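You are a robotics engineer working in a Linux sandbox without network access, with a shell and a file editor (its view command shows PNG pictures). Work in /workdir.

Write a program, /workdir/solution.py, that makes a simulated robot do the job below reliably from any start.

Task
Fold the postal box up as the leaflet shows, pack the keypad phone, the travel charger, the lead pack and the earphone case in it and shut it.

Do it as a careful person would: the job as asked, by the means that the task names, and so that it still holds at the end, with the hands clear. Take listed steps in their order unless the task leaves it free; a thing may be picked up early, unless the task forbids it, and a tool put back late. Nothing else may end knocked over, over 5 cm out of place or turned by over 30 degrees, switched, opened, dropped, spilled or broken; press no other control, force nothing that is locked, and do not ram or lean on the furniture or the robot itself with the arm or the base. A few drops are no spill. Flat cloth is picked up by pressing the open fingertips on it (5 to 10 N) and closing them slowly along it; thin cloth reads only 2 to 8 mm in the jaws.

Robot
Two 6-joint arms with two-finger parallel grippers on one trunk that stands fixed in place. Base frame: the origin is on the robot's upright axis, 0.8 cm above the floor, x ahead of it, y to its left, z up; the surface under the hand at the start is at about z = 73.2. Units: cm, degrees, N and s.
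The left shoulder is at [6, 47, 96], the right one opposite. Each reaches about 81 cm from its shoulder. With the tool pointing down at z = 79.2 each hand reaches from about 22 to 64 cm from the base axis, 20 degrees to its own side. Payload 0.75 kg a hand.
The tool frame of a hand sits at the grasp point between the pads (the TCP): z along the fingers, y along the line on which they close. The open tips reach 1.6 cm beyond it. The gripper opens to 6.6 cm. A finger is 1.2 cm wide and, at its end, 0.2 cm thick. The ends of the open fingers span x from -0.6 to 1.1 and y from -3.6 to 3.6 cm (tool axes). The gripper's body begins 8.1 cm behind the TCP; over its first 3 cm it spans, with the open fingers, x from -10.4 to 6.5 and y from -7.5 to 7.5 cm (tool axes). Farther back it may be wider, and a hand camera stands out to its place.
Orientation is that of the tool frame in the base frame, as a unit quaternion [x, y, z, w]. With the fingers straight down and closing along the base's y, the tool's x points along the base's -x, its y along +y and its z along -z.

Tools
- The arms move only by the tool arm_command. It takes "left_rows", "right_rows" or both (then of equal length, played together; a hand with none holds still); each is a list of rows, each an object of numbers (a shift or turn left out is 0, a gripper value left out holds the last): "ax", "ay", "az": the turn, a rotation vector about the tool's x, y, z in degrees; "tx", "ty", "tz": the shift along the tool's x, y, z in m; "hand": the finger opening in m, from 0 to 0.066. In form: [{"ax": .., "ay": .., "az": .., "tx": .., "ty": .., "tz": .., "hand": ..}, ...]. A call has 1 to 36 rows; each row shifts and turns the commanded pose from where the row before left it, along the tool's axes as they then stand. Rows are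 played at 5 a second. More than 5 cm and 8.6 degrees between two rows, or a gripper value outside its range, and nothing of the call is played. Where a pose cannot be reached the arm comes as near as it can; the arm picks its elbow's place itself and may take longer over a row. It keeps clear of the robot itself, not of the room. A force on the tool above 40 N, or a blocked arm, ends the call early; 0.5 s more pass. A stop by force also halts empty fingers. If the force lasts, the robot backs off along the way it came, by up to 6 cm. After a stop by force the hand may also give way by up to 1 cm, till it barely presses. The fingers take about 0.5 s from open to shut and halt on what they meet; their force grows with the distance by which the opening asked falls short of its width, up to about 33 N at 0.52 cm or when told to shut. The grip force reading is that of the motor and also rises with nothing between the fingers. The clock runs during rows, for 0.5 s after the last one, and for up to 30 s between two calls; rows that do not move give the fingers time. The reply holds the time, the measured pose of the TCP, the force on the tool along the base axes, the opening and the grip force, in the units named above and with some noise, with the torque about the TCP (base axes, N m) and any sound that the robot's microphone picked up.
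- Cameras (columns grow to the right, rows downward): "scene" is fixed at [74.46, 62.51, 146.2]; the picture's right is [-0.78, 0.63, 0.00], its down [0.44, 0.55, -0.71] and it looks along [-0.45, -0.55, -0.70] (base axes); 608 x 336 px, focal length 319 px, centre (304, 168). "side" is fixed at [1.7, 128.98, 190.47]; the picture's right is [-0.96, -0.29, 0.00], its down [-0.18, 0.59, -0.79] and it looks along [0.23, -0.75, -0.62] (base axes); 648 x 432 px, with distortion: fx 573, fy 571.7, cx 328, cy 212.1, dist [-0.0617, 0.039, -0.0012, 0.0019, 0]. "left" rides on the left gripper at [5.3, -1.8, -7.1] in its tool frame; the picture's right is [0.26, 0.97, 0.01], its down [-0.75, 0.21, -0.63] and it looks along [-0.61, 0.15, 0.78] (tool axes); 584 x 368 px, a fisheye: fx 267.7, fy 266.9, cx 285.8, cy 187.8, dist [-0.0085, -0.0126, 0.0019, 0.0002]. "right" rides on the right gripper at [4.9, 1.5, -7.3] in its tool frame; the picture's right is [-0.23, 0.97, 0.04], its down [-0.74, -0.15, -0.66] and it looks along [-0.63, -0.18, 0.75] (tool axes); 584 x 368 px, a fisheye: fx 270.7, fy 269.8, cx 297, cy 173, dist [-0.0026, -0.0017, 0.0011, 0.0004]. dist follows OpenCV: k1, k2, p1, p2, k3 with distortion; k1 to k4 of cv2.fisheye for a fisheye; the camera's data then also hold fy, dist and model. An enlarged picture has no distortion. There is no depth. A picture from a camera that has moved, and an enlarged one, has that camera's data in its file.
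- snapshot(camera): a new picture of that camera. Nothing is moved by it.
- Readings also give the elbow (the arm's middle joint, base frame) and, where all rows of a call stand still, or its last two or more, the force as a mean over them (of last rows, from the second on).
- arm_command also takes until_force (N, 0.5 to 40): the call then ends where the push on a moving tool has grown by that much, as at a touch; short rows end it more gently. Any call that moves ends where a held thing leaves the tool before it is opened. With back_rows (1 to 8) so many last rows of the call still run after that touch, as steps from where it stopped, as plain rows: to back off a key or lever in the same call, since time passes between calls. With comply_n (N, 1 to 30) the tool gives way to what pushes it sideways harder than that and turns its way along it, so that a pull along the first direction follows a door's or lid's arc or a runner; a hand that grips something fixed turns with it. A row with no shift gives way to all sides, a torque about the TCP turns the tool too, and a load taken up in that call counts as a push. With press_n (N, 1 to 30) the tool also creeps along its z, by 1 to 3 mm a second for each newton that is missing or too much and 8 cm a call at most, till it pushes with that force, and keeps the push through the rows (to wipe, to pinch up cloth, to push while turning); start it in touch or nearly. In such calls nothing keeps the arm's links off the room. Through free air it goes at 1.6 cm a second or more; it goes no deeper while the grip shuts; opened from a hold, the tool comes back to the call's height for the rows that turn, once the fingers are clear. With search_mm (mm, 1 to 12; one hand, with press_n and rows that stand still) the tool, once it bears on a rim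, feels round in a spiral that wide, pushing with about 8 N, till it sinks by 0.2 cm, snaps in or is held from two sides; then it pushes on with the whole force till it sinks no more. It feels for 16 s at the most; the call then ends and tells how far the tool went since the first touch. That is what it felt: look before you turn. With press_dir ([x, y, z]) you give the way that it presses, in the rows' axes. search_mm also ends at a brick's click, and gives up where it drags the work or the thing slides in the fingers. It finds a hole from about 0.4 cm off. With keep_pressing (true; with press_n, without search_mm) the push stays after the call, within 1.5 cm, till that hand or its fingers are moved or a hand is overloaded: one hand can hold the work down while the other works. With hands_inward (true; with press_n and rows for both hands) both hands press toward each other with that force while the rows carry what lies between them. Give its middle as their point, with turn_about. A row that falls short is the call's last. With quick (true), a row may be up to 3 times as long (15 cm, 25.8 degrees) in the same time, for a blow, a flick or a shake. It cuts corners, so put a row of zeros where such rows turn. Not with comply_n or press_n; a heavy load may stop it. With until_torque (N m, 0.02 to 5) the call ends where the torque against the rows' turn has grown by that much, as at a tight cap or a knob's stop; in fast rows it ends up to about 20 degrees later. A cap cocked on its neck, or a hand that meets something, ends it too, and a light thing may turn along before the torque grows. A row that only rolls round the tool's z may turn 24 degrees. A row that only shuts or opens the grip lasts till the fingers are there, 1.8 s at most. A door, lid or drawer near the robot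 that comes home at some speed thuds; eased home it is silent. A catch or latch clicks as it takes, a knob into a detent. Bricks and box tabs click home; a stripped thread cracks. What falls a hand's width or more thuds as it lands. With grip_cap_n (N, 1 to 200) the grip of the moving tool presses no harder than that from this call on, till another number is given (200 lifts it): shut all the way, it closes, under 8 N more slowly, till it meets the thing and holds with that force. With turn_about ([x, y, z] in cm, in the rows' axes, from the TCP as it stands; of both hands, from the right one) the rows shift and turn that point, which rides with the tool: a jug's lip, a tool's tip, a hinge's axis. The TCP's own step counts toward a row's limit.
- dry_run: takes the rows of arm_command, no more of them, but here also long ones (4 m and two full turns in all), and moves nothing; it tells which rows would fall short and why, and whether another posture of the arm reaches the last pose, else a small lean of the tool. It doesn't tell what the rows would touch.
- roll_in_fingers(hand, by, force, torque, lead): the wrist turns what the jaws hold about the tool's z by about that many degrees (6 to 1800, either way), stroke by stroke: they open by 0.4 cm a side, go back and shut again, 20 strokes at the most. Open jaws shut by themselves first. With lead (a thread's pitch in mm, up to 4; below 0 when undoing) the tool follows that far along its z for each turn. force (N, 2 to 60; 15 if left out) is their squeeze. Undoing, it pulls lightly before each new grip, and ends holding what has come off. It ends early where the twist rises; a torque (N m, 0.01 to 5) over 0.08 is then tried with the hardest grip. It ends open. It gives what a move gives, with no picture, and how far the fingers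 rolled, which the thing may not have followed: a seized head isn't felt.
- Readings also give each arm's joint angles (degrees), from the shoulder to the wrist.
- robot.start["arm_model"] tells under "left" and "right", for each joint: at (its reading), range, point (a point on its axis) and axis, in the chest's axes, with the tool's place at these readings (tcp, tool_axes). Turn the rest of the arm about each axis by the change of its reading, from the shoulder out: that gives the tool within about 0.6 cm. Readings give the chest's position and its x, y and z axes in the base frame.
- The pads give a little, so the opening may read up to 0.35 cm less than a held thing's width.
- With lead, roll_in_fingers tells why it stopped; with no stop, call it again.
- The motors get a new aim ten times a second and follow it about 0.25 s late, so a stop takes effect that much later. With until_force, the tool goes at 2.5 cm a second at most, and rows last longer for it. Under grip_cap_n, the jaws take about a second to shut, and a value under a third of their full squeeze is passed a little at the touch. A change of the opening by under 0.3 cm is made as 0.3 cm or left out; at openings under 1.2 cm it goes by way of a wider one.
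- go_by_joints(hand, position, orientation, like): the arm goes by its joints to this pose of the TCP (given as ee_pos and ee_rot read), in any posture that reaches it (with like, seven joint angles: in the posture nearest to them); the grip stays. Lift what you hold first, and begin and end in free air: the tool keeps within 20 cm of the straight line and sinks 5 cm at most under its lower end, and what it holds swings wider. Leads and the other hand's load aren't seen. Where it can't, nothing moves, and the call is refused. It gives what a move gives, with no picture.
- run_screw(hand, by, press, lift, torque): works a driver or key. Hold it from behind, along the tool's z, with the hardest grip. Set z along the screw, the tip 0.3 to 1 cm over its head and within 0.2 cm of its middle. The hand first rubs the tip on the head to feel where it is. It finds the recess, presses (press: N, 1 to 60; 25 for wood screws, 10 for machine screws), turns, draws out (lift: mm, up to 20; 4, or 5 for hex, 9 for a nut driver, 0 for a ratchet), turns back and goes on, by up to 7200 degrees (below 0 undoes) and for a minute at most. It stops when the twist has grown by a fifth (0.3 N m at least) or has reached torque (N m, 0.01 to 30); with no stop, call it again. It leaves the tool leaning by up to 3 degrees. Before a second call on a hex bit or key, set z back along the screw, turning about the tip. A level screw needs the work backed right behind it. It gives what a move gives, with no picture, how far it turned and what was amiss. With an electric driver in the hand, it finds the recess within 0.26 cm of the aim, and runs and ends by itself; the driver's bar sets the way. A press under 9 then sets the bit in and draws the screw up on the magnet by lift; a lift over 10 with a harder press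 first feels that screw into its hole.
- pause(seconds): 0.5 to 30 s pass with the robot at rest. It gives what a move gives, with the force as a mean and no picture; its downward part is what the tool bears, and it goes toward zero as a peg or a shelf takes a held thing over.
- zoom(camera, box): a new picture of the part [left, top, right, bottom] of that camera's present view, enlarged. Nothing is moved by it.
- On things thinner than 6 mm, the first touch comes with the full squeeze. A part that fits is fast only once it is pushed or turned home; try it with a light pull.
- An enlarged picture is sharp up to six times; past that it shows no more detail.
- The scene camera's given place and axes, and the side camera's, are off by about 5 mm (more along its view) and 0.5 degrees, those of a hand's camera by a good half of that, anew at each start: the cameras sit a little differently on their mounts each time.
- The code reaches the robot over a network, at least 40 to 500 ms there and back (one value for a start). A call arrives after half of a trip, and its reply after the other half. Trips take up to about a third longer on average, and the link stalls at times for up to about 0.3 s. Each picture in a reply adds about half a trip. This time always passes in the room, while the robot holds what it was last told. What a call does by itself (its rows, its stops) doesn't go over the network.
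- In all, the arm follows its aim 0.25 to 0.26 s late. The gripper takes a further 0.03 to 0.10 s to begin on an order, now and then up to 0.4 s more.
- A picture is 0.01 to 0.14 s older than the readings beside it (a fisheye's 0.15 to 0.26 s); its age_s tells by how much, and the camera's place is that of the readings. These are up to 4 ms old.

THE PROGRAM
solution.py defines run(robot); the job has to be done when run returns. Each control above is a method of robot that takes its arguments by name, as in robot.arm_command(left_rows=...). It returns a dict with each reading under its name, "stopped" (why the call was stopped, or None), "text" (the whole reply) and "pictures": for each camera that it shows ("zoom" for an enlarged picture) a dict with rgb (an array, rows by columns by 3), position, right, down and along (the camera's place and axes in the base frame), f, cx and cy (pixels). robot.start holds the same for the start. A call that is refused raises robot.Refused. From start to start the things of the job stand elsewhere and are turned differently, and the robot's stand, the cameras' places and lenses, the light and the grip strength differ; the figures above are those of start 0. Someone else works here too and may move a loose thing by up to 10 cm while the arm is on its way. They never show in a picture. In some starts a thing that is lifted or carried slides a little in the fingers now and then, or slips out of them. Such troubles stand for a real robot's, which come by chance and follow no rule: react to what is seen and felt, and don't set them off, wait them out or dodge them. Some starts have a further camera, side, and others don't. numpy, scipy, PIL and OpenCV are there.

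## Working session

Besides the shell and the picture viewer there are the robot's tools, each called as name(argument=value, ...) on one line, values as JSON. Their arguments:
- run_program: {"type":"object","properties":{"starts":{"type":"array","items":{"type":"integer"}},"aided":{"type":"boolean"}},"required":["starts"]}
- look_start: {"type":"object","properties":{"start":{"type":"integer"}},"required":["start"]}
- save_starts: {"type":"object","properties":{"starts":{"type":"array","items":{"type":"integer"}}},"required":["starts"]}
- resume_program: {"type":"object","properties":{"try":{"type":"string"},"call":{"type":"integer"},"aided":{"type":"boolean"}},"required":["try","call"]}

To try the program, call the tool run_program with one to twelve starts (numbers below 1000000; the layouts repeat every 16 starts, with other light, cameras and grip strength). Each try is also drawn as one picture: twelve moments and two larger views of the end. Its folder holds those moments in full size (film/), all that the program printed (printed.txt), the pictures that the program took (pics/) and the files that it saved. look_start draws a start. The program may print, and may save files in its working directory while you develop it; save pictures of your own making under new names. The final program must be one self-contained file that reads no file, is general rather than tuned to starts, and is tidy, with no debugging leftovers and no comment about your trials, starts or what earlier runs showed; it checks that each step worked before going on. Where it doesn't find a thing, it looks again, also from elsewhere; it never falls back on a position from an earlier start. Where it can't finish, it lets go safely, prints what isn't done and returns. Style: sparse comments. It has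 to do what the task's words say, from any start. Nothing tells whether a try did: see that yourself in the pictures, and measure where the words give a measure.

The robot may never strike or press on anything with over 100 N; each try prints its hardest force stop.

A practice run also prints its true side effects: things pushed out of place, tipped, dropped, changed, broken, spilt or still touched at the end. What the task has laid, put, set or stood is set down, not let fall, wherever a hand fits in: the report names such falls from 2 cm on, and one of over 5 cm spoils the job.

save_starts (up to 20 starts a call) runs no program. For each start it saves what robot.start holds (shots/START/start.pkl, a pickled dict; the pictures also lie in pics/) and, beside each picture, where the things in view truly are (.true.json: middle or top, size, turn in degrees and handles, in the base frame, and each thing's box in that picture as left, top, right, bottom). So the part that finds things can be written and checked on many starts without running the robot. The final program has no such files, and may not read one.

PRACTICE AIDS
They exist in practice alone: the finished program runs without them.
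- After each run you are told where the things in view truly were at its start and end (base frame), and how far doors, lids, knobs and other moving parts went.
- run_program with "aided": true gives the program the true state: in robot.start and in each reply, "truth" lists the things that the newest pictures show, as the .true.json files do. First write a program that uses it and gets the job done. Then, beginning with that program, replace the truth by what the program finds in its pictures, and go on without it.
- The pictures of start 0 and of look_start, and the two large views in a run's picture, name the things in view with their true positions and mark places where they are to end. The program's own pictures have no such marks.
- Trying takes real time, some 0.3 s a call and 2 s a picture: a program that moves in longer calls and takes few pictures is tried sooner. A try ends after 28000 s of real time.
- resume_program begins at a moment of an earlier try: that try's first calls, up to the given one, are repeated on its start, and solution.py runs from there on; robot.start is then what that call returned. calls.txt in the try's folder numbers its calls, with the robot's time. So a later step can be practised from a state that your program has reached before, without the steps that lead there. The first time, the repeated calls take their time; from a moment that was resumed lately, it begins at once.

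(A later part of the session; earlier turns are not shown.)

```bash
cd /workdir && cat src/j_job.py src/h_y_handle.py
```

```text
ON_BASE, ON_LID = Press((-7, 0, 7), (-6, 0, 6)), Press((-7, 0, 7), (16, 21.7, 27))
WALLS, WINGS = ['side+', 'side-'], ['wing+', 'wing-']
EARS = [end + ' ear' + tag for end in ('front', 'back') for tag in '+-']


class Job(Folder):
    """The leaflet's steps, each repeated till the pictures show it done."""

    def attempt(self, work, move):
        try:
            work(move)
        except Failed as trouble:
            print('trying again:', trouble)
        for arm in sorted(self.arms, key=lambda arm: -arm.push[2]):
            self.withdraw(arm)
        self.look(move.loose)

    def fold(self, names, least, work, plan):
        """Works on creases, the handiest first; plan makes the move from a crease's name and its tries so far."""
        tries = dict.fromkeys(names, 0)
        while True:
            due = [name for name in names if self.box.angles[name] < least - 1.5 * tries[name]]
            if not due:
                return
            name = min(due, key=lambda name: self.stance(plan(name, 0)).score) if due[1:] else due[0]
            if tries[name] == 5:
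                raise Failed(f'the {name} does not stay folded')
            self.attempt(work, plan(name, tries[name]))
            tries[name] += 1

    def raise_sides(self):
        self.fold(WALLS, 87, self.sweep, lambda name, tries: Sweep(self.box, name, ON_BASE, 171 + 2 * tries))

    def turn_in_ears(self):
        self.fold(EARS, 86, self.tuck, lambda name, tries: Tuck(self.box, name, ON_BASE, 169 + 2 * tries))
        self.fold(WALLS, 87, self.sweep, lambda name, tries: Sweep(self.box, name, ON_BASE, 97 + 18 * tries))

    def roll_front_wall(self):
        for _ in range(4):
            self.attempt(self.roll, Roll(self.box, ON_BASE))
            if self.heard and self.box.angles['front'] > 82:
                return self.box.angles.update(LOCKED)
        raise Failed('the front wall does not lock')

    def fold_lid_edges(self):
        self.fold(WINGS, 89, self.sweep, lambda name, tries: Sweep(self.box, name, ON_LID, 172 + 2 * tries))
        self.fold(['flap'], 55, self.sweep, lambda name, tries: Sweep(self.box, name, Press((-7, 0, 7), (17.5, 20, 24)), 122 + 6 * tries))

    def raise_back_wall(self):
        self.fold(['back'], 20, self.sweep, lambda name, tries: Lid(self.box, Press((-7, 0, 7), (-5, 0, 4), 15), 120 + 5 * tries))

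    @staticmethod
    def slot(item):
        """Two rows, with room for the fingers beside each thing."""
        long, wide = item.size[:2] / 2
        x, y, yaw = {'earphone case': (8.4 - wide, 3.7, 90), 'keypad phone': (long - 9.4, 6.8 - wide, 0),
                     'lead pack': (long - 9.2, wide - 5.2, 0), 'travel charger': (5.2, wide - 5.1, 0)}[item.name]
        return shift(x, y, HALF) @ turn(Z, yaw)

    def check_packed(self, name):
        item = self.locate(name)
        corners = apply(inv(self.box.place), item.corners(-0.4))
        self.packed.discard(name)
        if (outside_by(rectangle(-10.6, 10.6, -7.5, 8), corners) < 0).all():
            self.packed.add(name)
        return name in self.packed

    def pack(self):
        for name in ('earphone case', 'keypad phone', 'lead pack', 'travel charger') * 2:
            for _ in range(4):
                if not self.check_packed(name):
                    self.attempt(self.put, Put(self.items[name], self.slot(self.items[name])))
                else:
                    break
        if len(self.packed) < len(ITEMS):
            raise Failed('not in the box: ' + ', '.join(set(ITEMS) - self.packed))

    def shut_lid(self):
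        self.look(Shut(self.box).loose)
        self.fold(['lid'], 87, self.shut, lambda name, tries: Shut(self.box))


FREE = np.zeros(6)


class Handler(Surveyor):
    """Brings a hand to its work, and takes the things from one place to another."""

    def hover(self, arm, T, opening):
        self.travel(arm, self.box.place @ T @ shift(z=-7), opening)

    def descend(self, arm, T, short=1.2):
        self.move(arm, self.box.place @ T @ shift(z=-short))
        self.settle(arm)
        self.move(arm, self.box.place @ T, step=short / 3)
        arm.engaged = True

    def press(self, arm, T, force):
        self.hover(arm, T, 0)
        self.descend(arm, T)
        self.move(arm, arm.goal, wrench(-min(force, 18) * Z, TIP_Z * arm.goal[:3, 2]))
        if force > 18:
            most = min(26 / norm(arm.force), 4.9 / arm.give(arm.aim, arm.push)[1], force / 18)
            self.move(arm, arm.goal, arm.push * max(most, 0.9))

    def withdraw(self, arm):
        if not arm.engaged:
            return
        if arm.push.any():
            self.move(arm, arm.goal, FREE)
        self.move(arm, arm.goal @ shift(z=[-1.5, -7]), step=1.6)
        arm.engaged, arm.bias = False, FREE

    def pick(self, p, item):
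        arm = p.arm
        T = item.place @ Put.grip(p)
        self.travel(arm, T @ shift(3, 0, -11), WIDE, rest=2)
        if not self.find_item(item.name, [self.snap(arm)], item.on_edge) or gap(item.place, self.items[item.name].place)[0] > 1.2:
            raise Failed(f'the {item.name} has moved')
        self.move(arm, shift(z=6) @ T)
        self.descend(arm, inv(self.box.place) @ shift(z=item.size[2] - 1.3) @ T, 1.8)
        if (arm.pose - arm.goal)[2, 3] > 0.55:
            raise Failed(f'the fingers do not get round the {item.name}')
        self.move(arm, T, step=0.4)
        self.jaws(arm, 0, rest=5, grip_cap_n=9)
        if abs(arm.opening - item.size[1]) > 1.3:
            raise Failed(f'the {item.name} is not in the jaws')
        arm.load = self.items[item.name] = item

    def flight(self, arm, target, grip):
        """The hand's poses on the lowest easy way of its load, bowed round what stands high and turning either way."""
        item, t = arm.load, np.linspace(0, 1, 25)
        straight = np.array([blend(item.place, target, share) for share in t])
        card, panels = apply(self.box.place, self.box.points()), self.box.solids(None, self.box.place)

        def way(bow, extra):
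            places = shift(bow * sin(180 * t)) @ straight @ turn(Z, extra * t)
            off, tops = outside_by(item.outline(), apply(inv(places), card)), card[:, 2] - self.table
            heights = np.maximum(np.where(off < 3.5, tops + 1.3, 3.3), np.where(off < 9, tops - 5, 0)).max(1)
            poses = shift(z=heights) @ places @ grip
            cost, q = self.hand_cost(arm, poses, WIDE, panels, room=1, but=item)
            cost += short_of(-outside_by(self.top, places[:, :3, 3]), 4) + 0.05 * heights
            return cost.max() + 0.003 * np.abs(np.diff(q, axis=0)).sum(), poses

        return min((way(*option) for option in product((0, -5, -10, -16, 5, 10), (0, 360, -360))), key=lambda entry: entry[0])[1]

    def fly(self, arm, target, grip):
        self.move(arm, self.flight(arm, target, grip), step=1.6, angle=7)
        self.settle(arm)
        arm.load.place = target
        if arm.opening < 1:
            raise Failed(f'the {arm.load.name} has slipped out')

    def transfer(self, p, item, target, boxed=False):
        """Takes a thing to a target; one in the box goes with the box if that is moved meanwhile."""
        arm, grip, slot = p.arm, Put.grip(p), inv(self.box.place) @ target
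        self.park(self.other(arm))
        try:
            self.pick(p, item)
            self.move(arm, shift(z=0.8) @ arm.goal, step=0.4)
            self.fly(arm, target, grip)
            if boxed:
                self.look()
                target = self.box.place @ slot
                if gap(item.place, target)[0] > 0.5:
                    self.fly(arm, target, grip)
            self.move(arm, shift(z=[2.5, 0.6]) @ target @ grip, step=1)
            self.settle(arm, 0.2, 1)
            self.move(arm, shift(z=-0.1) @ target @ grip, step=0.25)
            self.jaws(arm, arm.opening + 0.7, rest=2)
        finally:
            if arm.load:
                spot = arm.pose @ inv(grip)
                item.place = shift(*spot[:2, 3], self.table) @ turn(Z, heading(spot))
            self.let_go(arm)

    def let_go(self, arm):
        """Sets down what the hand still holds, and lifts the fingers clear."""
        held, arm.load = arm.load and arm.asked == 0 and arm.opening > 1, None
        if held:
            self.move(arm, shift(z=self.table + 2.2 - arm.goal[2, 3]) @ arm.goal, step=0.5)
        if arm.engaged:
            self.jaws(arm, arm.asked or arm.opening + 1, grip_cap_n=200)
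            self.move(arm, shift(z=[2.5, 8]) @ arm.goal, step=1.2)
        arm.engaged, arm.bias = False, FREE

    def in_reach(self, item):
        return self.by_either(lambda arm, p: self.hand_cost(arm, item.place @ Put.grip(p), WIDE, [], but=item)[0], Put.ranges).fault < 0.7

    def set_aside(self, name, taken):
        """Moves a thing away from the points that the work will take up; one that cannot be grasped slides under the fingertips."""
        item, card = self.locate(name), apply(self.box.place, self.box.points())
        radius, others, grasped = item.size[0] / 2, self.things(item) + self.fixtures, self.in_reach(item)

        def place(p, share=1.0):
            return shift(share * p.dx, share * p.dy) @ item.place @ turn(Z, grasped * p.yaw)

        def touch(p):
            return Put.grip(p) if grasped else hand(shift(z=item.size[2]) @ turn(Z, p.way) @ turn(X, p.lean), p.slant)

        def free(T, pts):
            middle = T[:, :3, 3]
            return np.min([norm(middle[:, None, :2] - pts[:, :2]).min(1) - 2, distance(others, middle), -outside_by(self.top, middle)], 0)

        def cost(arm, p):
            hands = [(item.place @ touch(p), WIDE * grasped), (place(p) @ touch(p), 0), (place(p) @ Put.grip(p), WIDE)]
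            total = sum(self.hand_cost(arm, T, opening, self.box.solids(), self.box.place, but=item)[0] for T, opening in hands)
            total += 0.2 * short_of(59, norm((place(p)[:, :3, 3] - arm.kin.shoulder)[:, :2]))
            total += 0 if grasped else sum(short_of(free(place(p, share), card), radius - 1) for share in (0.3, 0.65))
            return total + short_of(free(place(p), np.vstack([card, *taken])), radius + 3)

        ranges = dict(yaw=(-90, 0, 90), **Put.ranges, **({} if grasped else dict(way=(-270, 0, 270), lean=(-40, 0, 40), slant=(-62, 0, 62))))
        p = self.by_either(cost, dict(dx=(-30, 0, 30), dy=(-40, 0, 40), **ranges), 35)
        if p.fault > 3:
            return False
        if grasped:
            self.transfer(p, item, place(p))
        else:
            self.press(p.arm, inv(self.box.place) @ item.place @ touch(p), 4)
            self.move(p.arm, place(p) @ touch(p), step=0.8)
            self.withdraw(p.arm)
            item.place = place(p)
        return True
```

```bash
cd /workdir && cat src/a_base.py src/c_box.py src/d_arm.py src/e_rig.py
```

```text
import re
from collections import namedtuple
from contextlib import suppress
from itertools import product
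from types import SimpleNamespace

import cv2
import numpy as np
from scipy.spatial.transform import Rotation

X, Y, Z = np.eye(3)
SIDES = ('left', 'right')
DOWN = np.diag([-1.0, 1, -1])


def vec(*parts):
    return np.stack(np.broadcast_arrays(*parts), -1).astype(float)


def norm(v):
    return np.linalg.norm(v, axis=-1)


def unit(v):
    return v / norm(v)[..., None]


def rot(axis, deg):
    x, y, z = axis
    K = np.array([[0, -z, y], [z, 0, -x], [-y, x, 0]], float)
    a = np.radians(deg)[..., None, None]
    return np.eye(3) + np.sin(a) * K + (1 - np.cos(a)) * (K @ K)


def rotvec(R):
    return Rotation.from_matrix(R).as_rotvec()


def pose(R=np.eye(3), p=(0, 0, 0)):
    T = np.zeros(np.broadcast_shapes(np.shape(R)[:-2], np.shape(p)[:-1]) + (4, 4))
    T[..., :3, :3], T[..., :3, 3], T[..., 3, 3] = R, p, 1
    return T


def shift(x=0, y=0, z=0):
    return pose(p=vec(x, y, z))


def turn(axis, deg):
    return pose(rot(axis, deg))


def twist(v):
    return pose(Rotation.from_rotvec(np.array(v[..., 3:6])).as_matrix(), v[..., :3])


def inv(T):
    R = T[..., :3, :3].swapaxes(-1, -2)
    return pose(R, -(R @ T[..., :3, 3:])[..., 0])


def apply(T, pts):
    pts = np.asarray(pts, float)
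    return pts @ T[..., :3, :3].swapaxes(-1, -2) + (T[..., None, :3, 3] if pts.ndim > 1 else T[..., :3, 3])


def blend(A, B, t):
    part = cv2.Rodrigues(t * rotvec(A[:3, :3].T @ B[:3, :3]))[0]
    return pose(A[:3, :3] @ part, A[:3, 3] + t * (B[:3, 3] - A[:3, 3]))


def gap(A, B):
    return norm(B[:3, 3] - A[:3, 3]), np.degrees(norm(rotvec(A[:3, :3].T @ B[:3, :3])))


def heading(T):
    return np.degrees(np.arctan2(T[..., 1, 0], T[..., 0, 0]))


def wrap(deg, period=360):
    return (deg + period / 2) % period - period / 2


def sin(deg):
    return np.sin(np.radians(deg))


def cos(deg):
    return np.cos(np.radians(deg))


def short_of(value, least):
    return np.maximum(least - value, 0)


def block(xs, ys, zs):
    return np.array([(x, y, z) for x in xs for y in ys for z in zs], float)


def rectangle(x0, x1, y0, y1):
    return np.array([(x0, y0), (x1, y0), (x1, y1), (x0, y1)], float)


def prism(outline, low, high):
    """A convex solid as its bounding planes, from an anticlockwise outline."""
    along = np.roll(outline, -1, 0) - outline
    out = unit(vec(along[:, 1], -along[:, 0], 0))
    planes = [[*n, -n[:2] @ p] for n, p in zip(out, outline)] + [[0, 0, 1, -high], [0, 0, -1, low]]
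    return np.array(planes + planes[-1:] * (10 - len(planes)))


def distance(solids, pts):
    if not len(solids):
        return np.full(pts.shape[:-1], 99.0)
    planes = np.asarray(solids, np.float32).swapaxes(0, 1)
    flat = np.ones((4, pts[..., 0].size), np.float32)
    flat[:3] = pts.reshape(-1, 3).T
    return (planes.reshape(-1, 4) @ flat).reshape(10, len(solids), -1).max(0).min(0).reshape(pts.shape[:-1])


def blocked(solids, eye, rays, far):
    """Whether rays from a point run into a solid within their lengths."""
    planes = np.asarray(solids, np.float32).swapaxes(0, 1)
    rate = planes[..., :3] @ rays.T.astype(np.float32) + np.float32(1e-9)
    at = -(planes @ np.float32([*eye, 1]))[..., None] / rate
    return (np.where(rate < 0, at, 0).max(0) < np.where(rate > 0, at, far).min(0).clip(None, far)).any(0)


def clumps(pts, cell):
    """The hulls of the groups that points on a plane form."""
    if not len(pts):
        return []
    cells = tuple(np.int32((pts - pts.min(0)) / cell).T)
    grid = np.zeros(np.max(cells, 1) + 1, np.uint8)
    grid[cells] = 1
    count, labels = cv2.connectedComponents(cv2.dilate(grid, np.ones((2, 2), np.uint8)))
    return [cv2.convexHull(np.float32(pts[labels[cells] == label]))[:, 0] for label in range(1, count)]


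def enclosing(outline, z):
    """The smallest rectangle round an outline: its place, length and width."""
    middle, sides, angle = cv2.minAreaRect(outline)
    return shift(*middle, z) @ turn(Z, angle + 90 * (sides[1] > sides[0])), max(sides), min(sides)


class Failed(Exception):
    pass


class View:
    """A picture with its camera's lens and pose."""

    def __init__(self, pic):
        self.rgb = np.ascontiguousarray(pic['rgb'])
        self.h, self.w = self.rgb.shape[:2]
        axes = np.array([pic['right'], pic['down'], pic['along']], float).T
        self.T = pose(Rotation.from_matrix(axes).as_matrix(), pic['position'])
        self.f = np.array([pic['f'], pic.get('fy', pic['f'])], float)
        self.c = np.array([pic['cx'], pic['cy']], float) - 0.5
        self.model = pic.get('model')
        self.dist = np.array(pic.get('dist', np.zeros(5)), float)

    def pixels(self, pts, T=None):
        q = apply(inv(self.T if T is None else T), pts)
        k = self.dist
        if self.model == 'fisheye':
            r = np.hypot(q[..., 0], q[..., 1]) + 1e-9
            a = np.minimum(np.arctan2(r, q[..., 2]), 1.6)
            s = a * a
            m = q[..., :2] * (a * (1 + s * (k[0] + s * (k[1] + s * (k[2] + s * k[3])))) / r)[..., None]
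        else:
            m = q[..., :2] / np.maximum(q[..., 2:], 1e-3)
            x, y = np.clip(m[..., 0], -1.2, 1.2), np.clip(m[..., 1], -1.2, 1.2)
            s = x * x + y * y
            m = m * (1 + s * (k[0] + s * (k[1] + s * k[4])))[..., None] + np.stack(
                [2 * k[2] * x * y + k[3] * (s + 2 * x * x), k[2] * (s + 2 * y * y) + 2 * k[3] * x * y], -1)
        return m * self.f + self.c

    def rays(self, px, T=None):
        m = (np.asarray(px, float) - self.c) / self.f
        k = self.dist
        if self.model == 'fisheye':
            r = np.linalg.norm(m, axis=-1) + 1e-9
            a = r.copy()
            for _ in range(8):
                s = np.minimum(a * a, 2.5)
                a = r / (1 + s * (k[0] + s * (k[1] + s * (k[2] + s * k[3]))))
            d = np.concatenate([m * (np.sin(a) / r)[..., None], np.cos(a)[..., None]], -1)
        else:
            m = cv2.undistortPoints(m.reshape(-1, 1, 2), np.eye(3), k).reshape(m.shape)
            d = np.concatenate([m, np.ones_like(m[..., :1])], -1)
            d /= np.linalg.norm(d, axis=-1, keepdims=True)
        return d @ (self.T if T is None else T)[:3, :3].T

    def on_plane(self, px, z):
        d = self.rays(px)
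        return self.T[:3, 3] + d * ((z - self.T[2, 3]) / np.minimum(d[..., 2:], -1e-3))

    def inside(self, px, margin=2):
        return ((px >= margin) & (px <= np.array([self.w, self.h]) - 1 - margin)).all(-1)


def sample(image, px):
    grid = np.float32(px).reshape(len(px), -1, 2)
    return cv2.remap(image, grid, None, cv2.INTER_LINEAR).reshape(px.shape[:-1] + image.shape[2:])

# The blank's die cut, flat: x across it, y from the front wall to the lid, z up from the card's middle.
HALF = 0.14
SIDE_X, WALL_Y, EAR_Y, RIM_Y, INNER_Y, WING_X, FLAP_Y = 11.14, 8.67, 8.32, 13.55, 14.25, 10.69, 29.86


def mirrored(points):
    return points + [(-x, y) for x, y in points[::-1]]


def die_cut():
    """Panels by name: parent, a point of the crease, the way the panel extends from it, outline."""
    cut = {
        'base': (None, (0, 0), Y, mirrored([(SIDE_X, -WALL_Y), (SIDE_X, WALL_Y)])),
        'front': ('base', (0, -WALL_Y), -Y, mirrored([(11.3, -RIM_Y), (11.3, -WALL_Y)])),
        'rim': ('front', (0, -RIM_Y), -Y, mirrored([(10.9, -INNER_Y), (10.9, -RIM_Y)])),
        'inner': ('rim', (0, -INNER_Y), -Y, mirrored([(10.57, -18.77), (10.9, -INNER_Y)])),
        'back': ('base', (0, WALL_Y), Y, mirrored([(SIDE_X, WALL_Y), (SIDE_X, RIM_Y)])),
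        'lid': ('back', (0, RIM_Y), Y, mirrored([(WING_X, RIM_Y), (WING_X, FLAP_Y)])),
        'flap': ('lid', (0, FLAP_Y), Y, mirrored([(10.28, FLAP_Y), (9.04, 34.06)])),
    }
    for s, tag in ((1, '+'), (-1, '-')):
        half = {
            'side': ('base', (s * SIDE_X, 0), s * X,
                     [(SIDE_X, -EAR_Y), (16.05, -EAR_Y), (16.05, EAR_Y), (SIDE_X, EAR_Y)]),
            'front ear': ('side' + tag, (0, -EAR_Y), -Y,
                          [(11.48, -14.16), (14.86, -14.16), (15.88, -12.14), (15.88, -EAR_Y), (11.48, -EAR_Y)]),
            'back ear': ('side' + tag, (0, EAR_Y), Y,
                         [(11.48, EAR_Y), (15.88, EAR_Y), (15.88, 12.14), (14.86, 14.14), (11.48, 14.14)]),
            'wing': ('lid', (s * WING_X, 0), s * X,
                     [(WING_X, 14.3), (11.5, 14.6), (12.4, 15.1), (13.2, 15.95), (14.1, 17.4), (14.82, 18.86),
                      (14.82, 27.77), (WING_X, 29.33)]),
        }
        for name, (parent, crease, way, outline) in half.items():
            cut[name + tag] = (parent, crease, way, [(s * x, y) for x, y in outline][::s])
    return {name: (parent, np.array([*crease, 0.0]), way, np.array(outline))
            for name, (parent, crease, way, outline) in cut.items()}


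PANELS = die_cut()


def panel_poses(angles):
    poses = {}
    for name, (parent, crease, way, _) in PANELS.items():
        R = rot((way[1], -way[0], 0), angles[name])
        poses[name] = poses.get(parent, np.eye(4)) @ pose(R, crease - R @ crease)
    return poses


def lineage(name):
    return {name} | lineage(PANELS[name][0]) if name else set()


def stacked(poses):
    return np.stack(np.broadcast_arrays(*poses.values()), -3)


def outside_by(outline, pts):
    """How far points lie outside a convex anticlockwise outline (below zero: inside)."""
    along = np.roll(outline, -1, 0) - outline
    out = np.c_[along[:, 1], -along[:, 0]] / np.linalg.norm(along, axis=1)[:, None]
    return (pts[..., :2] @ out.T - (out * outline).sum(1)).max(-1)


def edge_samples(step=0.6):
    """Points on the panels' edges: panel, place, direction, whether it is cut there and shows its dark flutes."""
    rows = []
    for index, (_, _, _, outline) in enumerate(PANELS.values()):
        for a, b in zip(outline, np.roll(outline, -1, 0)):
            way, count = unit(vec(*(b - a), 0)), int(round(norm(b - a) / step))
            for t in (np.arange(count) + 0.5) / count:
                p = vec(*(a + t * (b - a)), 0)
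                cut = min(outside_by(panel[3], p + 0.05 * np.cross(way, Z)) for panel in PANELS.values()) > 0
                rows.append((index, p, way, cut, cut and abs(way[1]) > 0.7))
    return SimpleNamespace(**dict(zip(('panel', 'point', 'way', 'cut', 'fluted'), map(np.array, zip(*rows)))))


def face_samples():
    grid = block(np.arange(-15.5, 16), np.arange(-18.5, 34), [0])[::3]
    inside = np.array([outside_by(panel[3], grid) < 0 for panel in PANELS.values()])
    return SimpleNamespace(panel=inside.argmax(0)[inside.any(0)], point=grid[inside.any(0)])


def carried(frames, points):
    return (frames[..., :3, :3] @ points[..., None])[..., 0] + frames[..., :3, 3]


EDGES, FACES = edge_samples(), face_samples()
SLABS = {name: prism(panel[3], -HALF, HALF) for name, panel in PANELS.items()}
LENGTH = {name: float(((outline - crease[:2]) @ way[:2]).max()) for name, (_, crease, way, outline) in PANELS.items()}
WIDTH = {name: float(np.ptp(outline @ np.cross(way, Z)[:2])) for name, (_, _, way, outline) in PANELS.items()}


class Box:
    """Where the box lies and how far each crease is folded."""

    def __init__(self, place):
        self.place = place
        self.angles = dict.fromkeys(PANELS, 0.0)

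    def panels(self, bent=None):
        return panel_poses({**self.angles, **(bent or {})})

    def crease(self, name, bent=None):
        """A crease's frame: x along it from its middle, y where the flat panel points, z to its inside."""
        parent, point, way, outline = PANELS[name]
        along = np.cross(way, Z)
        span = (outline - point[:2]) @ along[:2]
        return self.panels(bent)[parent] @ pose(np.array([along, way, Z]).T, point + along * (span.max() + span.min()) / 2)

    def solids(self, bent=None, lift=np.eye(4)):
        poses = self.panels(bent)
        return [slab @ inv(lift @ poses[name]) for name, slab in SLABS.items()]

    def corners(self, bent=None):
        poses = self.panels(bent)
        return np.vstack([apply(poses[name], vec(*PANELS[name][3].T, 0)) for name in SLABS])

    def points(self):
        frames = stacked(self.panels())
        return np.vstack([carried(frames[EDGES.panel], EDGES.point)[::4], carried(frames[FACES.panel], FACES.point)[::4]])


TIP_Z, WIDE = 1.65, 6.6
FINGER_CUTS = np.array([(TIP_Z, -0.22, 0.78, 0.0, 0.17), (-3.0, -2.0, 1.85, 0.48, 2.25), (-4.8, -2.7, 2.8, 0.66, 2.7),
                        (-7.2, -2.0, 2.0, 0.75, 2.75)])


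def finger_points():
    rows = []
    for z in (TIP_Z, 0.9, 0.1, -0.9, -1.9, -3.0, -4.0, -4.8, -6.0, -7.2):
        x0, x1, y0, y1 = (np.interp(-z, -FINGER_CUTS[:, 0], column) for column in FINGER_CUTS.T[1:])
        rows.append(block((x0, x1), (y0, y1), [z]))
    return np.vstack(rows)


FINGER = finger_points()
HOUSINGS = [block((-1.85, 1.85), np.linspace(-7.5, 7.5, 7), (-7.2, -10)),
            block((-11, -8, -5, -2), (-2.7, 0, 2.7), (-9.5, -14)),
            block((3.5, 6.5), (-3.3, 0, 3.3), (-7, -9.5)),
            block((-3.5, 3.5), (-3.5, 3.5), (-11, -14, -17, -20, -23))]
HAND_BALLS = np.array([(0, y, -8.6, 2.3) for y in (-6, -3, 0, 3, 6)] + [(-8.3, 0, -11.8, 3.7), (-4, 0, -11.8, 3.5),
                      (4.7, 0, -8.3, 3.0), (0, 0, -12, 4.2), (0, 0, -16, 4.2)])
FINGER_BALLS = np.array([(0.3, 0.3, 0.9, 0.9), (0.1, 0.9, -1.3, 1.6), (0, 1.6, -4.5, 2.6)])


def fingers(opening):
    one = FINGER + (0, opening / 2, 0)
    return [one, one * (1, -1, 1)]


def wrench(force, lever=np.zeros(3)):
    return np.concatenate(np.broadcast_arrays(force, np.cross(lever, force)), -1)


class Arm:
    """One arm: maps between its readings and the true tool pose, and makes up for its soft joints."""

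    FRICTION = np.array([0.25, 0.58, 0.3, 0.15, 0.08, 0.33])
    STIFFNESS = np.array([43, 265, 227, 10, 37, 10.4]) * 100
    MOST_GIVE = 5.8
    SPREAD = np.repeat((0.4, 0.006, 0.7, 2.0, 0.35, 0.005), 3)
    EASY = np.array([(-40, 115), (-45, 62), (34, 150), (-120, 120), (16, 112), (-163, 163)], float)

    def __init__(self, start, side):
        self.side, self.sign = side, 1 if side == 'left' else -1
        self.kin = Kinematics(start, side)
        self.errors, self.gains = np.zeros(18), np.ones(3)
        self.read(start)
        self.picture = start['pictures'][side]
        self.camera = inv(self.reading) @ View(self.picture).T
        self.asked = self.opening
        self.engaged, self.load = False, None
        self.restart()

    def read(self, reply):
        self.reading = pose(Rotation.from_quat(reply[self.side + '_ee_rot']).as_matrix(), reply[self.side + '_ee_pos'])
        self.q = self.kin.inverse(self.reading)
        self.opening = reply[self.side + '_grip_width']
        self.grip = reply[self.side + '_finger_force']
        self.force = np.array(reply.get(self.side + '_mean force', reply[self.side + '_force']))

    def restart(self):
        self.command, self.aim, self.adrift = self.reading, self.q, False
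        self.push = self.way = self.strain = self.bias = np.zeros(6)

    def mount(self, errors=None):
        errors = self.errors if errors is None else errors
        return pose(p=self.kin.shoulder) @ twist(errors) @ pose(p=-self.kin.shoulder)

    def true_pose(self, q, errors=None):
        errors = self.errors if errors is None else errors
        return self.mount(errors) @ self.kin.forward(q + errors[..., 6:12])

    def camera_pose(self, q, errors=None):
        errors = self.errors if errors is None else errors
        return self.true_pose(q, errors) @ self.camera @ twist(errors[..., 12:])

    def joints(self, T):
        return self.kin.inverse(inv(self.mount()) @ T) - self.errors[6:12]

    @property
    def pose(self):
        return self.true_pose(self.q)

    @property
    def goal(self):
        return self.true_pose(self.aim)

    def awkward(self, q):
        return 0.15 * (short_of(q, self.EASY[:, 0]) + short_of(self.EASY[:, 1], q)).sum(-1)

    def balls(self, q, opening):
        T, _, joints = self.kin.chain(q + self.errors[6:12])
        one = FINGER_BALLS + (0, opening / 2, 0, 0)
        hand = np.vstack([one, one * (1, -1, 1, 1), HAND_BALLS])
        t = np.linspace(0, 1, 7)[:, None]
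        links = [joints[..., a:a + 1, :] * (1 - t) + joints[..., b:b + 1, :] * t for a, b in ((4, 2), (2, 1))]
        centres = np.concatenate([apply(T, hand[:, :3])] + links, -2)
        return apply(self.mount(), centres), np.r_[hand[:, 3], [4.0] * 7, [5.5] * 7]

    def give(self, q, push):
        """How far the joints, and the tool with them, yield under a push."""
        J = self.kin.jacobian(q)
        strain = (J * push[..., None, :]).sum(-1) / self.STIFFNESS
        return np.degrees(strain), norm((J[..., :3] * strain[..., None]).sum(-2))

    def order(self, q, push, opening):
        """The pose to command so that the joints come to q against their friction and a push."""
        strain, far = self.give(q, push)
        strain = strain * self.MOST_GIVE / max(far, self.MOST_GIVE)
        self.way = np.clip(self.way + (q - self.aim) / 0.08 + (strain - self.strain) / 0.4, -1, 1)
        self.aim, self.push, self.strain = q, push, strain
        if opening is not None:
            self.asked = opening = min(max(float(opening), 0.0), WIDE)
        low, high = self.kin.limits.T
        return self.kin.forward(np.clip(q + strain + self.way * self.FRICTION + self.bias, low + 0.7, high - 0.7)), opening

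    def divided(self, orders):
        here, pieces = self.command, []
        for there, opening in orders:
            far, wide = gap(here, there)
            count = int(max(far / 4.6, wide / 8.2)) + 1
            pieces += [(blend(here, there, i / count), None) for i in range(1, count)] + [(there, opening)]
            here = there
        return pieces

    def rows(self, orders, count):
        rows = []
        for there, opening in orders[:count]:
            step, self.command = inv(self.command) @ there, there
            values = [*step[:3, 3] / 100, *np.degrees(rotvec(step[:3, :3]))] + ([] if opening is None else [round(opening / 100, 5)])
            rows.append(dict(zip(('tx', 'ty', 'tz', 'ax', 'ay', 'az', 'hand'), map(float, values))))
        return rows + [{'tx': 0.0}] * (count - len(rows))


PLATFORM = prism(rectangle(-40, 17, -90, 90), 77.5, 83.3)


class Rig:
    """Both arms, what stands around them, and the moves that they can make."""

    def __init__(self, robot):
        self.robot = robot
        self.arms = [Arm(robot.start, side) for side in SIDES]
        self.reply = robot.start
        self.random = np.random.default_rng(1)
        self.box = None
        self.table = 74.0
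        self.top = rectangle(30, 60, -50, 50)
        self.fixtures, self.walls = [], []
        self.items, self.packed = {}, set()
        self.heard = ''

    def other(self, arm):
        return self.arms[1 - self.arms.index(arm)]

    def send(self, tracks, rest=0, **options):
        """Plays each arm's list of (joints, push, opening)."""
        orders = {arm: [arm.order(*step) for step in track + track[-1:] * rest] for arm, track in tracks.items()}
        while any(orders.values()):
            orders = {arm: arm.divided(order) for arm, order in orders.items()}
            count = min(max(map(len, orders.values())), 36)
            self.reply = self.robot.arm_command(**{arm.side + '_rows': arm.rows(order, count) for arm, order in orders.items()},
                                                **options)
            lines, stop = self.reply['text'].split('\n'), self.reply['stopped']
            self.heard += ''.join(line for line in lines if 'click' in line)
            for arm in self.arms:
                arm.read(self.reply)
            if stop and 'left the tool' in stop and not any(arm.load for arm in self.arms):
                # A wall that folds away from a finger counts as lost, too.
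                count = int(re.search(r'\d+|$', stop)[0] or count)
                for arm in self.arms:
                    orders[arm], arm.command = orders.get(arm, [])[count:] or [(arm.command, arm.asked)], arm.reading
                continue
            for arm in self.arms:
                arm.adrift |= any('short by' in line and line.startswith(arm.side) for line in lines)
                if stop:
                    arm.restart()
            if stop:
                raise Failed(stop)
            orders = {arm: order[count:] for arm, order in orders.items()}

    def track(self, arm, poses, push=None, opening=None, step=1.5, angle=5.0):
        """Straight pieces through the poses; push and opening are one value or one for each pose."""
        poses = np.reshape(poses, (-1, 4, 4))
        pushes = np.broadcast_to(arm.push if push is None else push, (len(poses), 6))
        openings = np.broadcast_to(opening, len(poses))
        here, load, track = arm.goal, arm.push, []
        for there, new, width in zip(poses, pushes, openings):
            far, wide = gap(here, there)
            count = int(max(far / step, wide / angle, np.abs(arm.give(arm.aim, new - load)[0]).max() / 1.5)) + 1
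            for t in np.arange(1, count + 1) / count:
                track.append((arm.joints(blend(here, there, t)), load + t * (new - load), width))
            here, load = there, new
        return track

    def move(self, arm, poses, push=None, opening=None, step=1.5, angle=5.0, **options):
        self.send({arm: self.track(arm, poses, push, opening, step, angle)}, **options)

    def jaws(self, arm, opening, rest=1, **options):
        self.send({arm: [(arm.aim, arm.push, opening)]}, rest, **options)

    def settle(self, arm, within=0.12, tries=2):
        for _ in range(tries):
            far, wide = gap(arm.pose, arm.goal)
            if far < within and wide < 4 * within:
                break
            arm.bias = arm.bias + 0.8 * np.clip(arm.aim - arm.q, -1.5, 1.5)
            self.send({arm: [(arm.aim, arm.push, None)]})

    def things(self, but=None):
        return [item.solid for item in self.items.values() if item is not but]

    def scenery(self):
        return self.fixtures + [PLATFORM] + self.box.solids(None, self.box.place)

    def hand_cost(self, arm, T, opening, panels, frame=np.eye(4), room=-0.15, but=None):
        """How far a hand's pose is from easy reach and free room; the fingers may come within room."""
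        q = arm.joints(T)
        shape = np.vstack(fingers(opening) + HOUSINGS)
        margin = np.clip(room + 0.2 * (-0.5 - shape[:, 2]), room, max(room, 1.0))
        pts = apply(T, shape)
        low = pts[..., 2].reshape(-1, len(shape)).min(0) < self.table + 13
        cost = arm.awkward(q) + short_of(pts[..., 2] - self.table, margin).max(-1)
        cost += short_of(distance([PLATFORM], pts[..., low, :]), 1.8).max(-1, initial=0)
        cost += short_of(distance(self.things(but), pts[..., low, :]), 0.6).max(-1, initial=0)
        cost += short_of(distance(self.fixtures + self.walls, pts), 1.8).max(-1)
        cost += 2 * short_of(distance(panels, apply(inv(frame) @ T, shape)), margin).max(-1)
        return cost, q

    @staticmethod
    def crowding(first, second):
        apart = norm(first[0][..., :, None, :] - second[0][..., None, :, :]) - first[1][:, None] - second[1]
        return short_of(apart, 2.0).max((-1, -2))

    def search(self, cost_of, ranges, rounds=22, size=48):
        """The cheapest values by differential evolution; a range is (low, liked, high) or a pair of choices."""
        low, liked, high = (np.array([r[i] for r in ranges.values()], float) for i in (0, -2, -1))
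        free = np.array([len(r) == 3 for r in ranges.values()])
        draw = self.random

        def rated(batch):
            batch = np.where(free, np.clip(batch, low, high), np.where(abs(batch - low) < abs(batch - high), low, high))
            fault = cost_of(SimpleNamespace(**dict(zip(ranges, batch.T))))
            return np.c_[fault + 0.5 * (free * ((batch - liked) / (high - low)) ** 2).sum(1), fault, batch]

        anywhere = draw.uniform(low, high, (4 * size, len(low)))
        kept = rated(np.where(free, liked + (anywhere - liked) * draw.uniform(0.2, 1, (4 * size, 1)), anywhere))
        kept = kept[np.argsort(kept[:, 0])[:size]]
        for _ in range(rounds):
            own = kept[:, 2:]
            good, first, second = (own[draw.integers(0, count, size)] for count in (size // 6, size, size))
            mixed = own + draw.uniform(0.4, 0.9, (size, 1)) * (good - own + first - second)
            tried = rated(np.where(draw.random(own.shape) < 0.8, mixed, own))
            kept = np.where(tried[:, :1] < kept[:, :1], tried, kept)
            kept = kept[np.argsort(kept[:, 0])]
        return SimpleNamespace(**dict(zip(ranges, kept[0, 2:])), fault=kept[0, 1], score=kept[0, 0])

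    def route_cost(self, arm, corners, opening):
        """The hand trails and cuts corners, so it needs more room the farther it is from the route's ends."""
        t = np.linspace(0, 1, 11)[:, None]
        q = np.concatenate([a[..., None, :] * (1 - t) + b[..., None, :] * t for a, b in zip(corners, corners[1:])], -2)
        T, other = arm.true_pose(q), self.other(arm)
        away = np.minimum(*(norm((T - T[..., [end], :, :])[..., :3, 3]) for end in (0, -1)))
        pts = apply(T, np.vstack([finger[::3] for finger in fingers(opening)] + HOUSINGS))
        room = np.minimum(distance(self.scenery() + self.things() + self.walls, pts), pts[..., 2] - self.table).min(-1)
        crowding = self.crowding(arm.balls(q, opening), other.balls(other.aim, other.opening))
        return (short_of(room, np.minimum(1.2 + 0.3 * away, 4.5)) ** 2 / 4 + crowding).sum(-1)

    def route(self, arm, goal, opening):
        """The corners of a way in joint angles, and how far it is from free."""
        way, fault = [goal], self.route_cost(arm, np.linspace(arm.aim, goal, 4), opening)
        for _ in range(3):
            if fault < 0.05:
                break
            T = arm.true_pose(arm.aim + np.sort(self.random.uniform(0, 1, (2, 30, 1)), 0) * (goal - arm.aim))
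            aside = self.random.uniform((-12, -12, 0), (6, 12, 20), (30, 3)) * self.random.uniform(0.4, 1, (2, 30, 1))
            corners = np.array(np.broadcast_arrays(arm.aim, *arm.joints(pose(p=aside) @ T), goal))
            faults = self.route_cost(arm, corners, opening) + 100 * arm.awkward(corners[1:3]).sum(0)
            best = np.argmin(faults + 0.002 * norm(np.diff(corners, axis=0)).sum(0))
            if faults[best] < 0.9 * fault:
                way, fault = list(corners[1:, best]), faults[best]
        return way, fault

    def realign(self, arm):
        """After a row that fell short, the commanded pose is known again only when it has been set anew."""
        arm.adrift = False
        with suppress(self.robot.Refused):
            arm.read(self.robot.go_by_joints(hand=arm.side, position=arm.reading[:3, 3].tolist(),
                                             orientation=Rotation.from_matrix(arm.reading[:3, :3]).as_quat().tolist()))
            arm.restart()

    def travel(self, arm, T, opening=None, rest=0):
        """Goes through free air to a pose."""
        if arm.adrift:
            self.realign(arm)
        goal, width, other = arm.joints(T), arm.opening if opening is None else opening, self.other(arm)
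        corners, fault = self.route(arm, goal, width)
        if fault > 0.3 and not other.engaged and gap(other.goal, self.home(other))[0] > 2 and gap(T, self.home(arm))[0] > 2:
            self.park(other)
            corners, fault = self.route(arm, goal, width)
        track = []
        for a, b in zip([arm.aim] + corners, corners):
            poses = arm.kin.forward(np.linspace(a, b, 9))
            far, wide = np.max([gap(A, B) for A, B in zip(poses, poses[1:])], 0) * 8
            count = int(max(far / 4.0, wide / 7.5, np.abs(b - a).max() / 10)) + 2
            steps = np.minimum(np.minimum(np.arange(count), np.arange(count)[::-1]) + 1, 2)
            track += [(a + (b - a) * t, np.zeros(6), opening) for t in np.cumsum(steps) / steps.sum()]
        self.send({arm: track}, rest)

    def home(self, arm):
        return pose(rot(Z, -30 * arm.sign) @ DOWN, (32, 36 * arm.sign, 95))

    def park(self, arm):
        self.travel(arm, self.home(arm), WIDE, rest=1)
```

```bash
cd /workdir && cat src/h_plan.py src/x_dev.py src/x_job.py /tmp/r.py; cat dump.py dq.sh nt.sh mk.sh
```

```text
class Planner(Rig):
    """Chooses the hands' stances for a move, and the place where the box has to lie for it."""

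    def grasp_cost(self, arm, item, T, place):
        return self.hand_cost(arm, T, WIDE, self.box.solids(), place, but=item)[0]

    def move_cost(self, move, worker, p, place):
        holder, last = self.other(worker), None
        cost = self.grasp_cost(worker, move.item, move.item.place @ move.grip(p), place) if move.item else 0
        for stage in move.stages(p):
            panels, push = self.box.solids(stage.bent, stage.lift), place[..., :3, :3] @ stage.push
            more, q = self.hand_cost(worker, place @ stage.pose, stage.opening, panels, place, but=move.item)
            more += 0.15 * short_of(4.5, worker.give(q, wrench(push))[1])
            balls = worker.balls(q, stage.opening)
            more += short_of(distance(panels, apply(inv(place), balls[0][..., -14:, :])), 5.5).max(-1)
            more += short_of(distance(self.fixtures + self.walls + [PLATFORM], apply(place @ stage.lift, self.box.corners(stage.bent))), 1.0).max(-1)
            if stage.point is not None:
                tip = carried(place, stage.point)
                more += short_of(-outside_by(self.top, tip), 1.5) * (tip[..., 2] < self.table + 0.3)
            if move.hold:
                T = stage.lift @ move.hold.pose(p, *stage.held)
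                held, held_q = self.hand_cost(holder, place @ T, 0, panels, place)
                if last is None:
                    held += self.hand_cost(holder, place @ T @ shift(z=-7), 0, panels, place, 1)[0]
                sunk = holder.kin.forward(held_q + holder.give(held_q, wrench(-0.8 * move.hold.force * Z))[0])
                more += held + short_of(distance([PLATFORM], apply(sunk, np.vstack(HOUSINGS))), 2.5).max(-1)
                more += 0.01 * short_of(15, abs(np.cross((stage.pose - T)[..., :3, 3], stage.push)[..., 2]))
                more += 0.05 * short_of(5.5, holder.give(held_q, wrench(-0.7 * move.hold.force * Z - 0.4 * push * (1, 1, 0)))[1])
                more += 0.5 * self.crowding(balls, holder.balls(held_q, 0))
                q = np.concatenate([q, held_q], -1)
            cost, last = np.maximum(cost, more) + 0.1 * more + (0 if last is None else 0.1 * short_of(100, np.abs(q - last).max(-1))), q
        return cost

    def place_cost(self, place, items):
        """The box should lie on the table, and rather not where a thing is."""
        feet = apply(place, block((-SIDE_X, SIDE_X), (-WALL_Y, FLAP_Y if self.box.angles['back'] < 15 else WALL_Y), [0]))
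        cost = short_of(-outside_by(self.top, feet), 2.0).max(-1)
        for item in items:
            cost = cost + 0.04 * short_of(distance([item.solid], apply(place, self.box.points())).min(-1), 3).clip(0, 3)
        return cost

    def by_either(self, cost_of, ranges, rounds=22):
        options = [SimpleNamespace(**vars(self.search(lambda p: cost_of(arm, p), ranges, rounds)), arm=arm) for arm in self.arms]
        return min(options, key=lambda best: best.score)

    def stance(self, move):
        return self.by_either(lambda arm, p: self.move_cost(move, arm, p, self.box.place), move.choices)

    def place_for(self, move):
        here = self.box.place

        def place(p):
            return shift(p.dx, p.dy) @ here @ shift(y=8) @ turn(Z, p.yaw) @ shift(y=-8)

        items, self.items = self.items, {}
        lying = [item for name, item in items.items() if name not in self.packed]
        best = self.by_either(lambda arm, p: self.move_cost(move, arm, p, place(p)) + self.place_cost(place(p), lying),
                              dict(dx=(-20, 0, 20), dy=(-35, 0, 35), yaw=(-70, 0, 70), **move.choices), 30)
        self.items = items
        return place(best), best
import pickle
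LOG=[]
def _slim(r): return {**r,'pictures':{k:{a:b for a,b in v.items() if a!='rgb'} for k,v in r.get('pictures',{}).items()}}
class Rec:
    def __init__(s,robot):
        s.r=robot; s.start=robot.start; s.Refused=robot.Refused; s.n=0; s.truth={}
        LOG.append(('start',{},_slim(robot.start),0))
    def __getattr__(s,name):
        def f(**kw):
            s.n+=1
            r=getattr(s.r,name)(**kw)
            LOG.append((name,kw,_slim(r),s.n))
            if name=='arm_command':
                s.truth={}
                for l in r['text'].split('\n'):
                    if 'short by' in l or 'thud' in l or 'crack' in l: print('  TEXT',s.n,l[:10],l[-90:])
            s.truth.update({t['name']:t for t in r.get('truth',[])})
            return r
        return f
    def save(s):
        pickle.dump(LOG,open('log.pkl','wb'))
import json, time, traceback, glob
def show(p): return ' '.join(f'{k.replace("hold_","h")}={v:.1f}' if k!='arm' else v.side for k,v in vars(p).items())
def tname(k):
    n=k.replace('postal box ','').replace('lid ','').replace('wall top','rim').replace(' wall','')
    if n.startswith('left '): n=n[5:]+'-'
    if n.startswith('right '): n=n[6:]+'+'
    return n
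class _P(pickle.Pickler):
    def persistent_id(s,o):
        if isinstance(o,type) and globals().get(o.__name__) is o and o.__module__==Rec.__module__: return o.__name__
class _U(pickle.Unpickler):
    def persistent_load(s,n): return globals()[n]
STEPS='survey raise_sides turn_in_ears roll_front_wall fold_lid_edges raise_back_wall pack shut_lid'.split()
class Dev(Job):
    walls=[];verbose=1;watch=();off=np.eye(4);step='survey'
    def dump(s,name):
        r=s.robot;s.n=r.n;s.robot=None;rep=s.reply;s.reply={k:v for k,v in rep.items() if k!='pictures'}
        for c in s.stands: c.view.rgb=None
        for a in s.arms: a.picture=dict(a.picture,rgb=a.picture['rgb'].shape)
        _P(open(name+'.ck','wb')).dump(s.__dict__);s.robot=r;s.fill()
    def fill(s):
        for a in s.arms: a.picture['rgb']=np.zeros(a.picture['rgb'],np.uint8)
    def ck(s,name):
        s.dump(str(s.robot.n));print('CK',s.robot.n,name,'t=%.0f'%s.reply['clock'],flush=True)
    @classmethod
    def load(c,robot,f):
        s=c.__new__(c);s.__dict__=_U(open('/workdir/runs/'+f+'.ck','rb')).load();s.robot=robot;robot.n=s.n
        for a in s.arms:
            if not hasattr(a,'picture'): a.picture=dict(json.load(open('/workdir/runs/073_'+f[4:].split('/')[0]+'/pics/000_%s.json'%a.side)),rgb=(368,584,3))
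        s.fill()
        return s
    @classmethod
    def auto(c,robot,*names):
        return c.load(robot,min(names,key=lambda f:abs(c.load(robot,f).reply['clock']-robot.start['clock'])))
    def attempt(s,work,move):
        s.ck(type(move).__name__+' '+(getattr(move,'name','') or move.item.name)+' '+str(getattr(move,'to','')));super().attempt(work,move)
    def prepare(s,move):
        p=super().prepare(move);print(' plan',show(p));return p
    def place_for(s,move):
        T,p=super().place_for(move);print(' place',s.box.place[:2,3].round(1),heading(s.box.place).round(),'->',T[:2,3].round(1),heading(T).round(),'fault %.1f'%p.fault);return T,p
    def transfer(s,p,item,target,*a):
        print(' transfer',s.robot.n,item.name,item.place[:2,3].round(1),'->',target[:2,3].round(1),show(p));super().transfer(p,item,target,*a)
    def locate(s,name):
        n=s.robot.n;it=super().locate(name);t=s.robot.truth.get(name)
        if t: print('  item',s.robot.n,name,'calls',s.robot.n-n,'err',(apply(s.off,t['centre'])-it.place[:3,3])[:2].round(1),round(wrap(heading(it.place)-90-t['yaw'],180)),(it.size[1::-1]-t['size'][:2]).round(1),'box',apply(inv(s.box.place),it.place[:3,3])[:2].round(1),'tilt',t['tilt'])
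        return it
    def tangles(s,T): return {tname(t['name']):t['now'] for t in T if 'now' in t and t['name'].startswith('postal')}
    def tplace(s):
        b=s.robot.truth.get('postal box');return b and [s.off@shift(*b['centre'])@turn(Z,b['yaw']),b['tilt']]
    def survey(s):
        super().survey();T=s.tplace()
        if T: s.off=s.box.place@inv(T[0]);print('survey',s.robot.n,(s.box.place-T[0])[:3,3].round(2))
    def note(s,arm,stage,more=0):
        A=s.tangles(s.reply.get('truth',[]));e=s.box.place[:3,:3].T@(arm.pose[:3,3]-arm.goal[:3,3]);T=s.tplace()
        bb=' box %s %d %s'%((inv(s.box.place)@T[0])[:3,3].round(1),round(heading(inv(s.box.place)@T[0])),T[1]) if T else ''
        print('    .',s.robot.n,' '.join('%s %.0f/%.0f'%(k,v,A.get(k,np.nan)) for k,v in (stage.bent or {}).items()),'flap %.0f'%A.get('flap',np.nan) if s.step=='shut_lid' else '','e',e.round(1),'w',arm.opening,'m%.1f'%more,bb,'CLICK'*bool(s.heard and s.step=='roll_front_wall'))
    def look(s,loose=()):
        s.loose=loose;s.dump('look%d'%s.robot.n);super().look(loose)
    def measure(s,sights,loose):
        ok=super().measure(sights,loose);A=s.tangles(s.robot.truth.values());T=s.tplace();E=s.box.angles
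        D=inv(s.box.place)@T[0] if T else np.eye(4)
        bad=[k for k in A if abs(A[k]-E[k])>4]
        print('  look',s.robot.n,s.box.place[:2,3].round(1),heading(s.box.place).round(),'d%.2f'%norm(D[:2,3]),'ag%.2f'%s.agreement(sights),'' if ok else 'UNSURE',' '.join('%s=%.0f/%.0f'%(k,E[k],A.get(k,np.nan))+'!'*(k in bad) for k in dict.fromkeys([*(n for g in loose for n in g.names),*bad])))
        return ok
    def go(s,last='shut_lid'):
        for s.step in STEPS[STEPS.index(s.step):STEPS.index(last)+1]:
            getattr(s,s.step)();print('DONE',s.step,s.robot.n,'t=%.0f'%s.reply['clock'],' '.join('%s=%.0f'%kv for kv in s.box.angles.items() if kv[1]))
def run(robot):
    import sys
    robot=Rec(robot);so=sys.stdout;sys.stdout=open('dev.txt','w')
    try: main(robot)
    except Exception: traceback.print_exc(limit=-2,file=so);traceback.print_exc(limit=-4,file=sys.stdout)
    finally: robot.save();sys.stdout.close();sys.stdout=so
def main(robot): Dev.auto(robot,'081_start39/457','081_start34/525','081_start32/525').go('roll_front_wall')
exec(open('/workdir/lib.py').read())
def dump(run,ck,a,b,keys=('side+','side-','front ear+','front ear-','front','rim','inner')):
    J=Dev.load(_R(),f'{run}/{ck}');L=log(run);B=inv(J.box.place)
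    for n in range(a,b+1):
        name,kw,r=L[n]
        if name!='arm_command': continue
        A=J.tangles(r.get('truth',[]));b_=[t for t in r.get('truth',[]) if t['name']=='postal box']
        s=''
        for arm in J.arms:
            arm.read(r);T=B@arm.pose;s+=' %s %s F%s w%.2f g%.0f'%(arm.side[0],apply(T,(0.28,0,TIP_Z)).round(1),(B[:3,:3]@arm.force).round().astype(int),arm.opening,arm.grip)
        print(n,' '.join('%.0f'%A.get(k,np.nan) for k in keys),s,*([apply(B@J.off,b_[0]['centre']).round(1),b_[0]['tilt']] if b_ else []),'CLICK'*('click' in r['text']))
if __name__=='__main__':
    dump('083_start34','look490',509,527);print();dump('082_start39','look497',517,526)
bash /workdir/dv.sh $1 ${2:-150} | grep -v '^  look [0-9]* \[[^]]*\] [-0-9.]* d0.[0123]. ag0.[789].  *$' | grep -v '^ plan fault=0.[0-4]' | sed 's/^  look \([0-9]*\) \[[^]]*\] [-0-9.]* d0.[0123]. ag0.[789]. / L\1/; s/ front ear.=[-0-9]*\/[-0-9na]* back ear.=[-0-9]*\/[-0-9na]*$//; s/ along=.*fault/ f/; s/ (the readings are.*//; s/; the commanded.*//' | tr -s ' ' | awk '/^ L/{printf "%s",$0;next}{printf "\n%s",$0}END{print ""}'
awk -v a=$2 -v b=$3 '/^ plan/{pl=$0} ($1=="."||$1=="look") && $2>=a && $2<=b {if(pl!=""){print pl;pl=""} print}' /workdir/runs/$1/dev.txt | tr -s ' ' | cut -c1-${4:-200}
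cd /workdir; cat src/[a-w]_*.py src/x_{dev,job}.py $@ > solution.py
```

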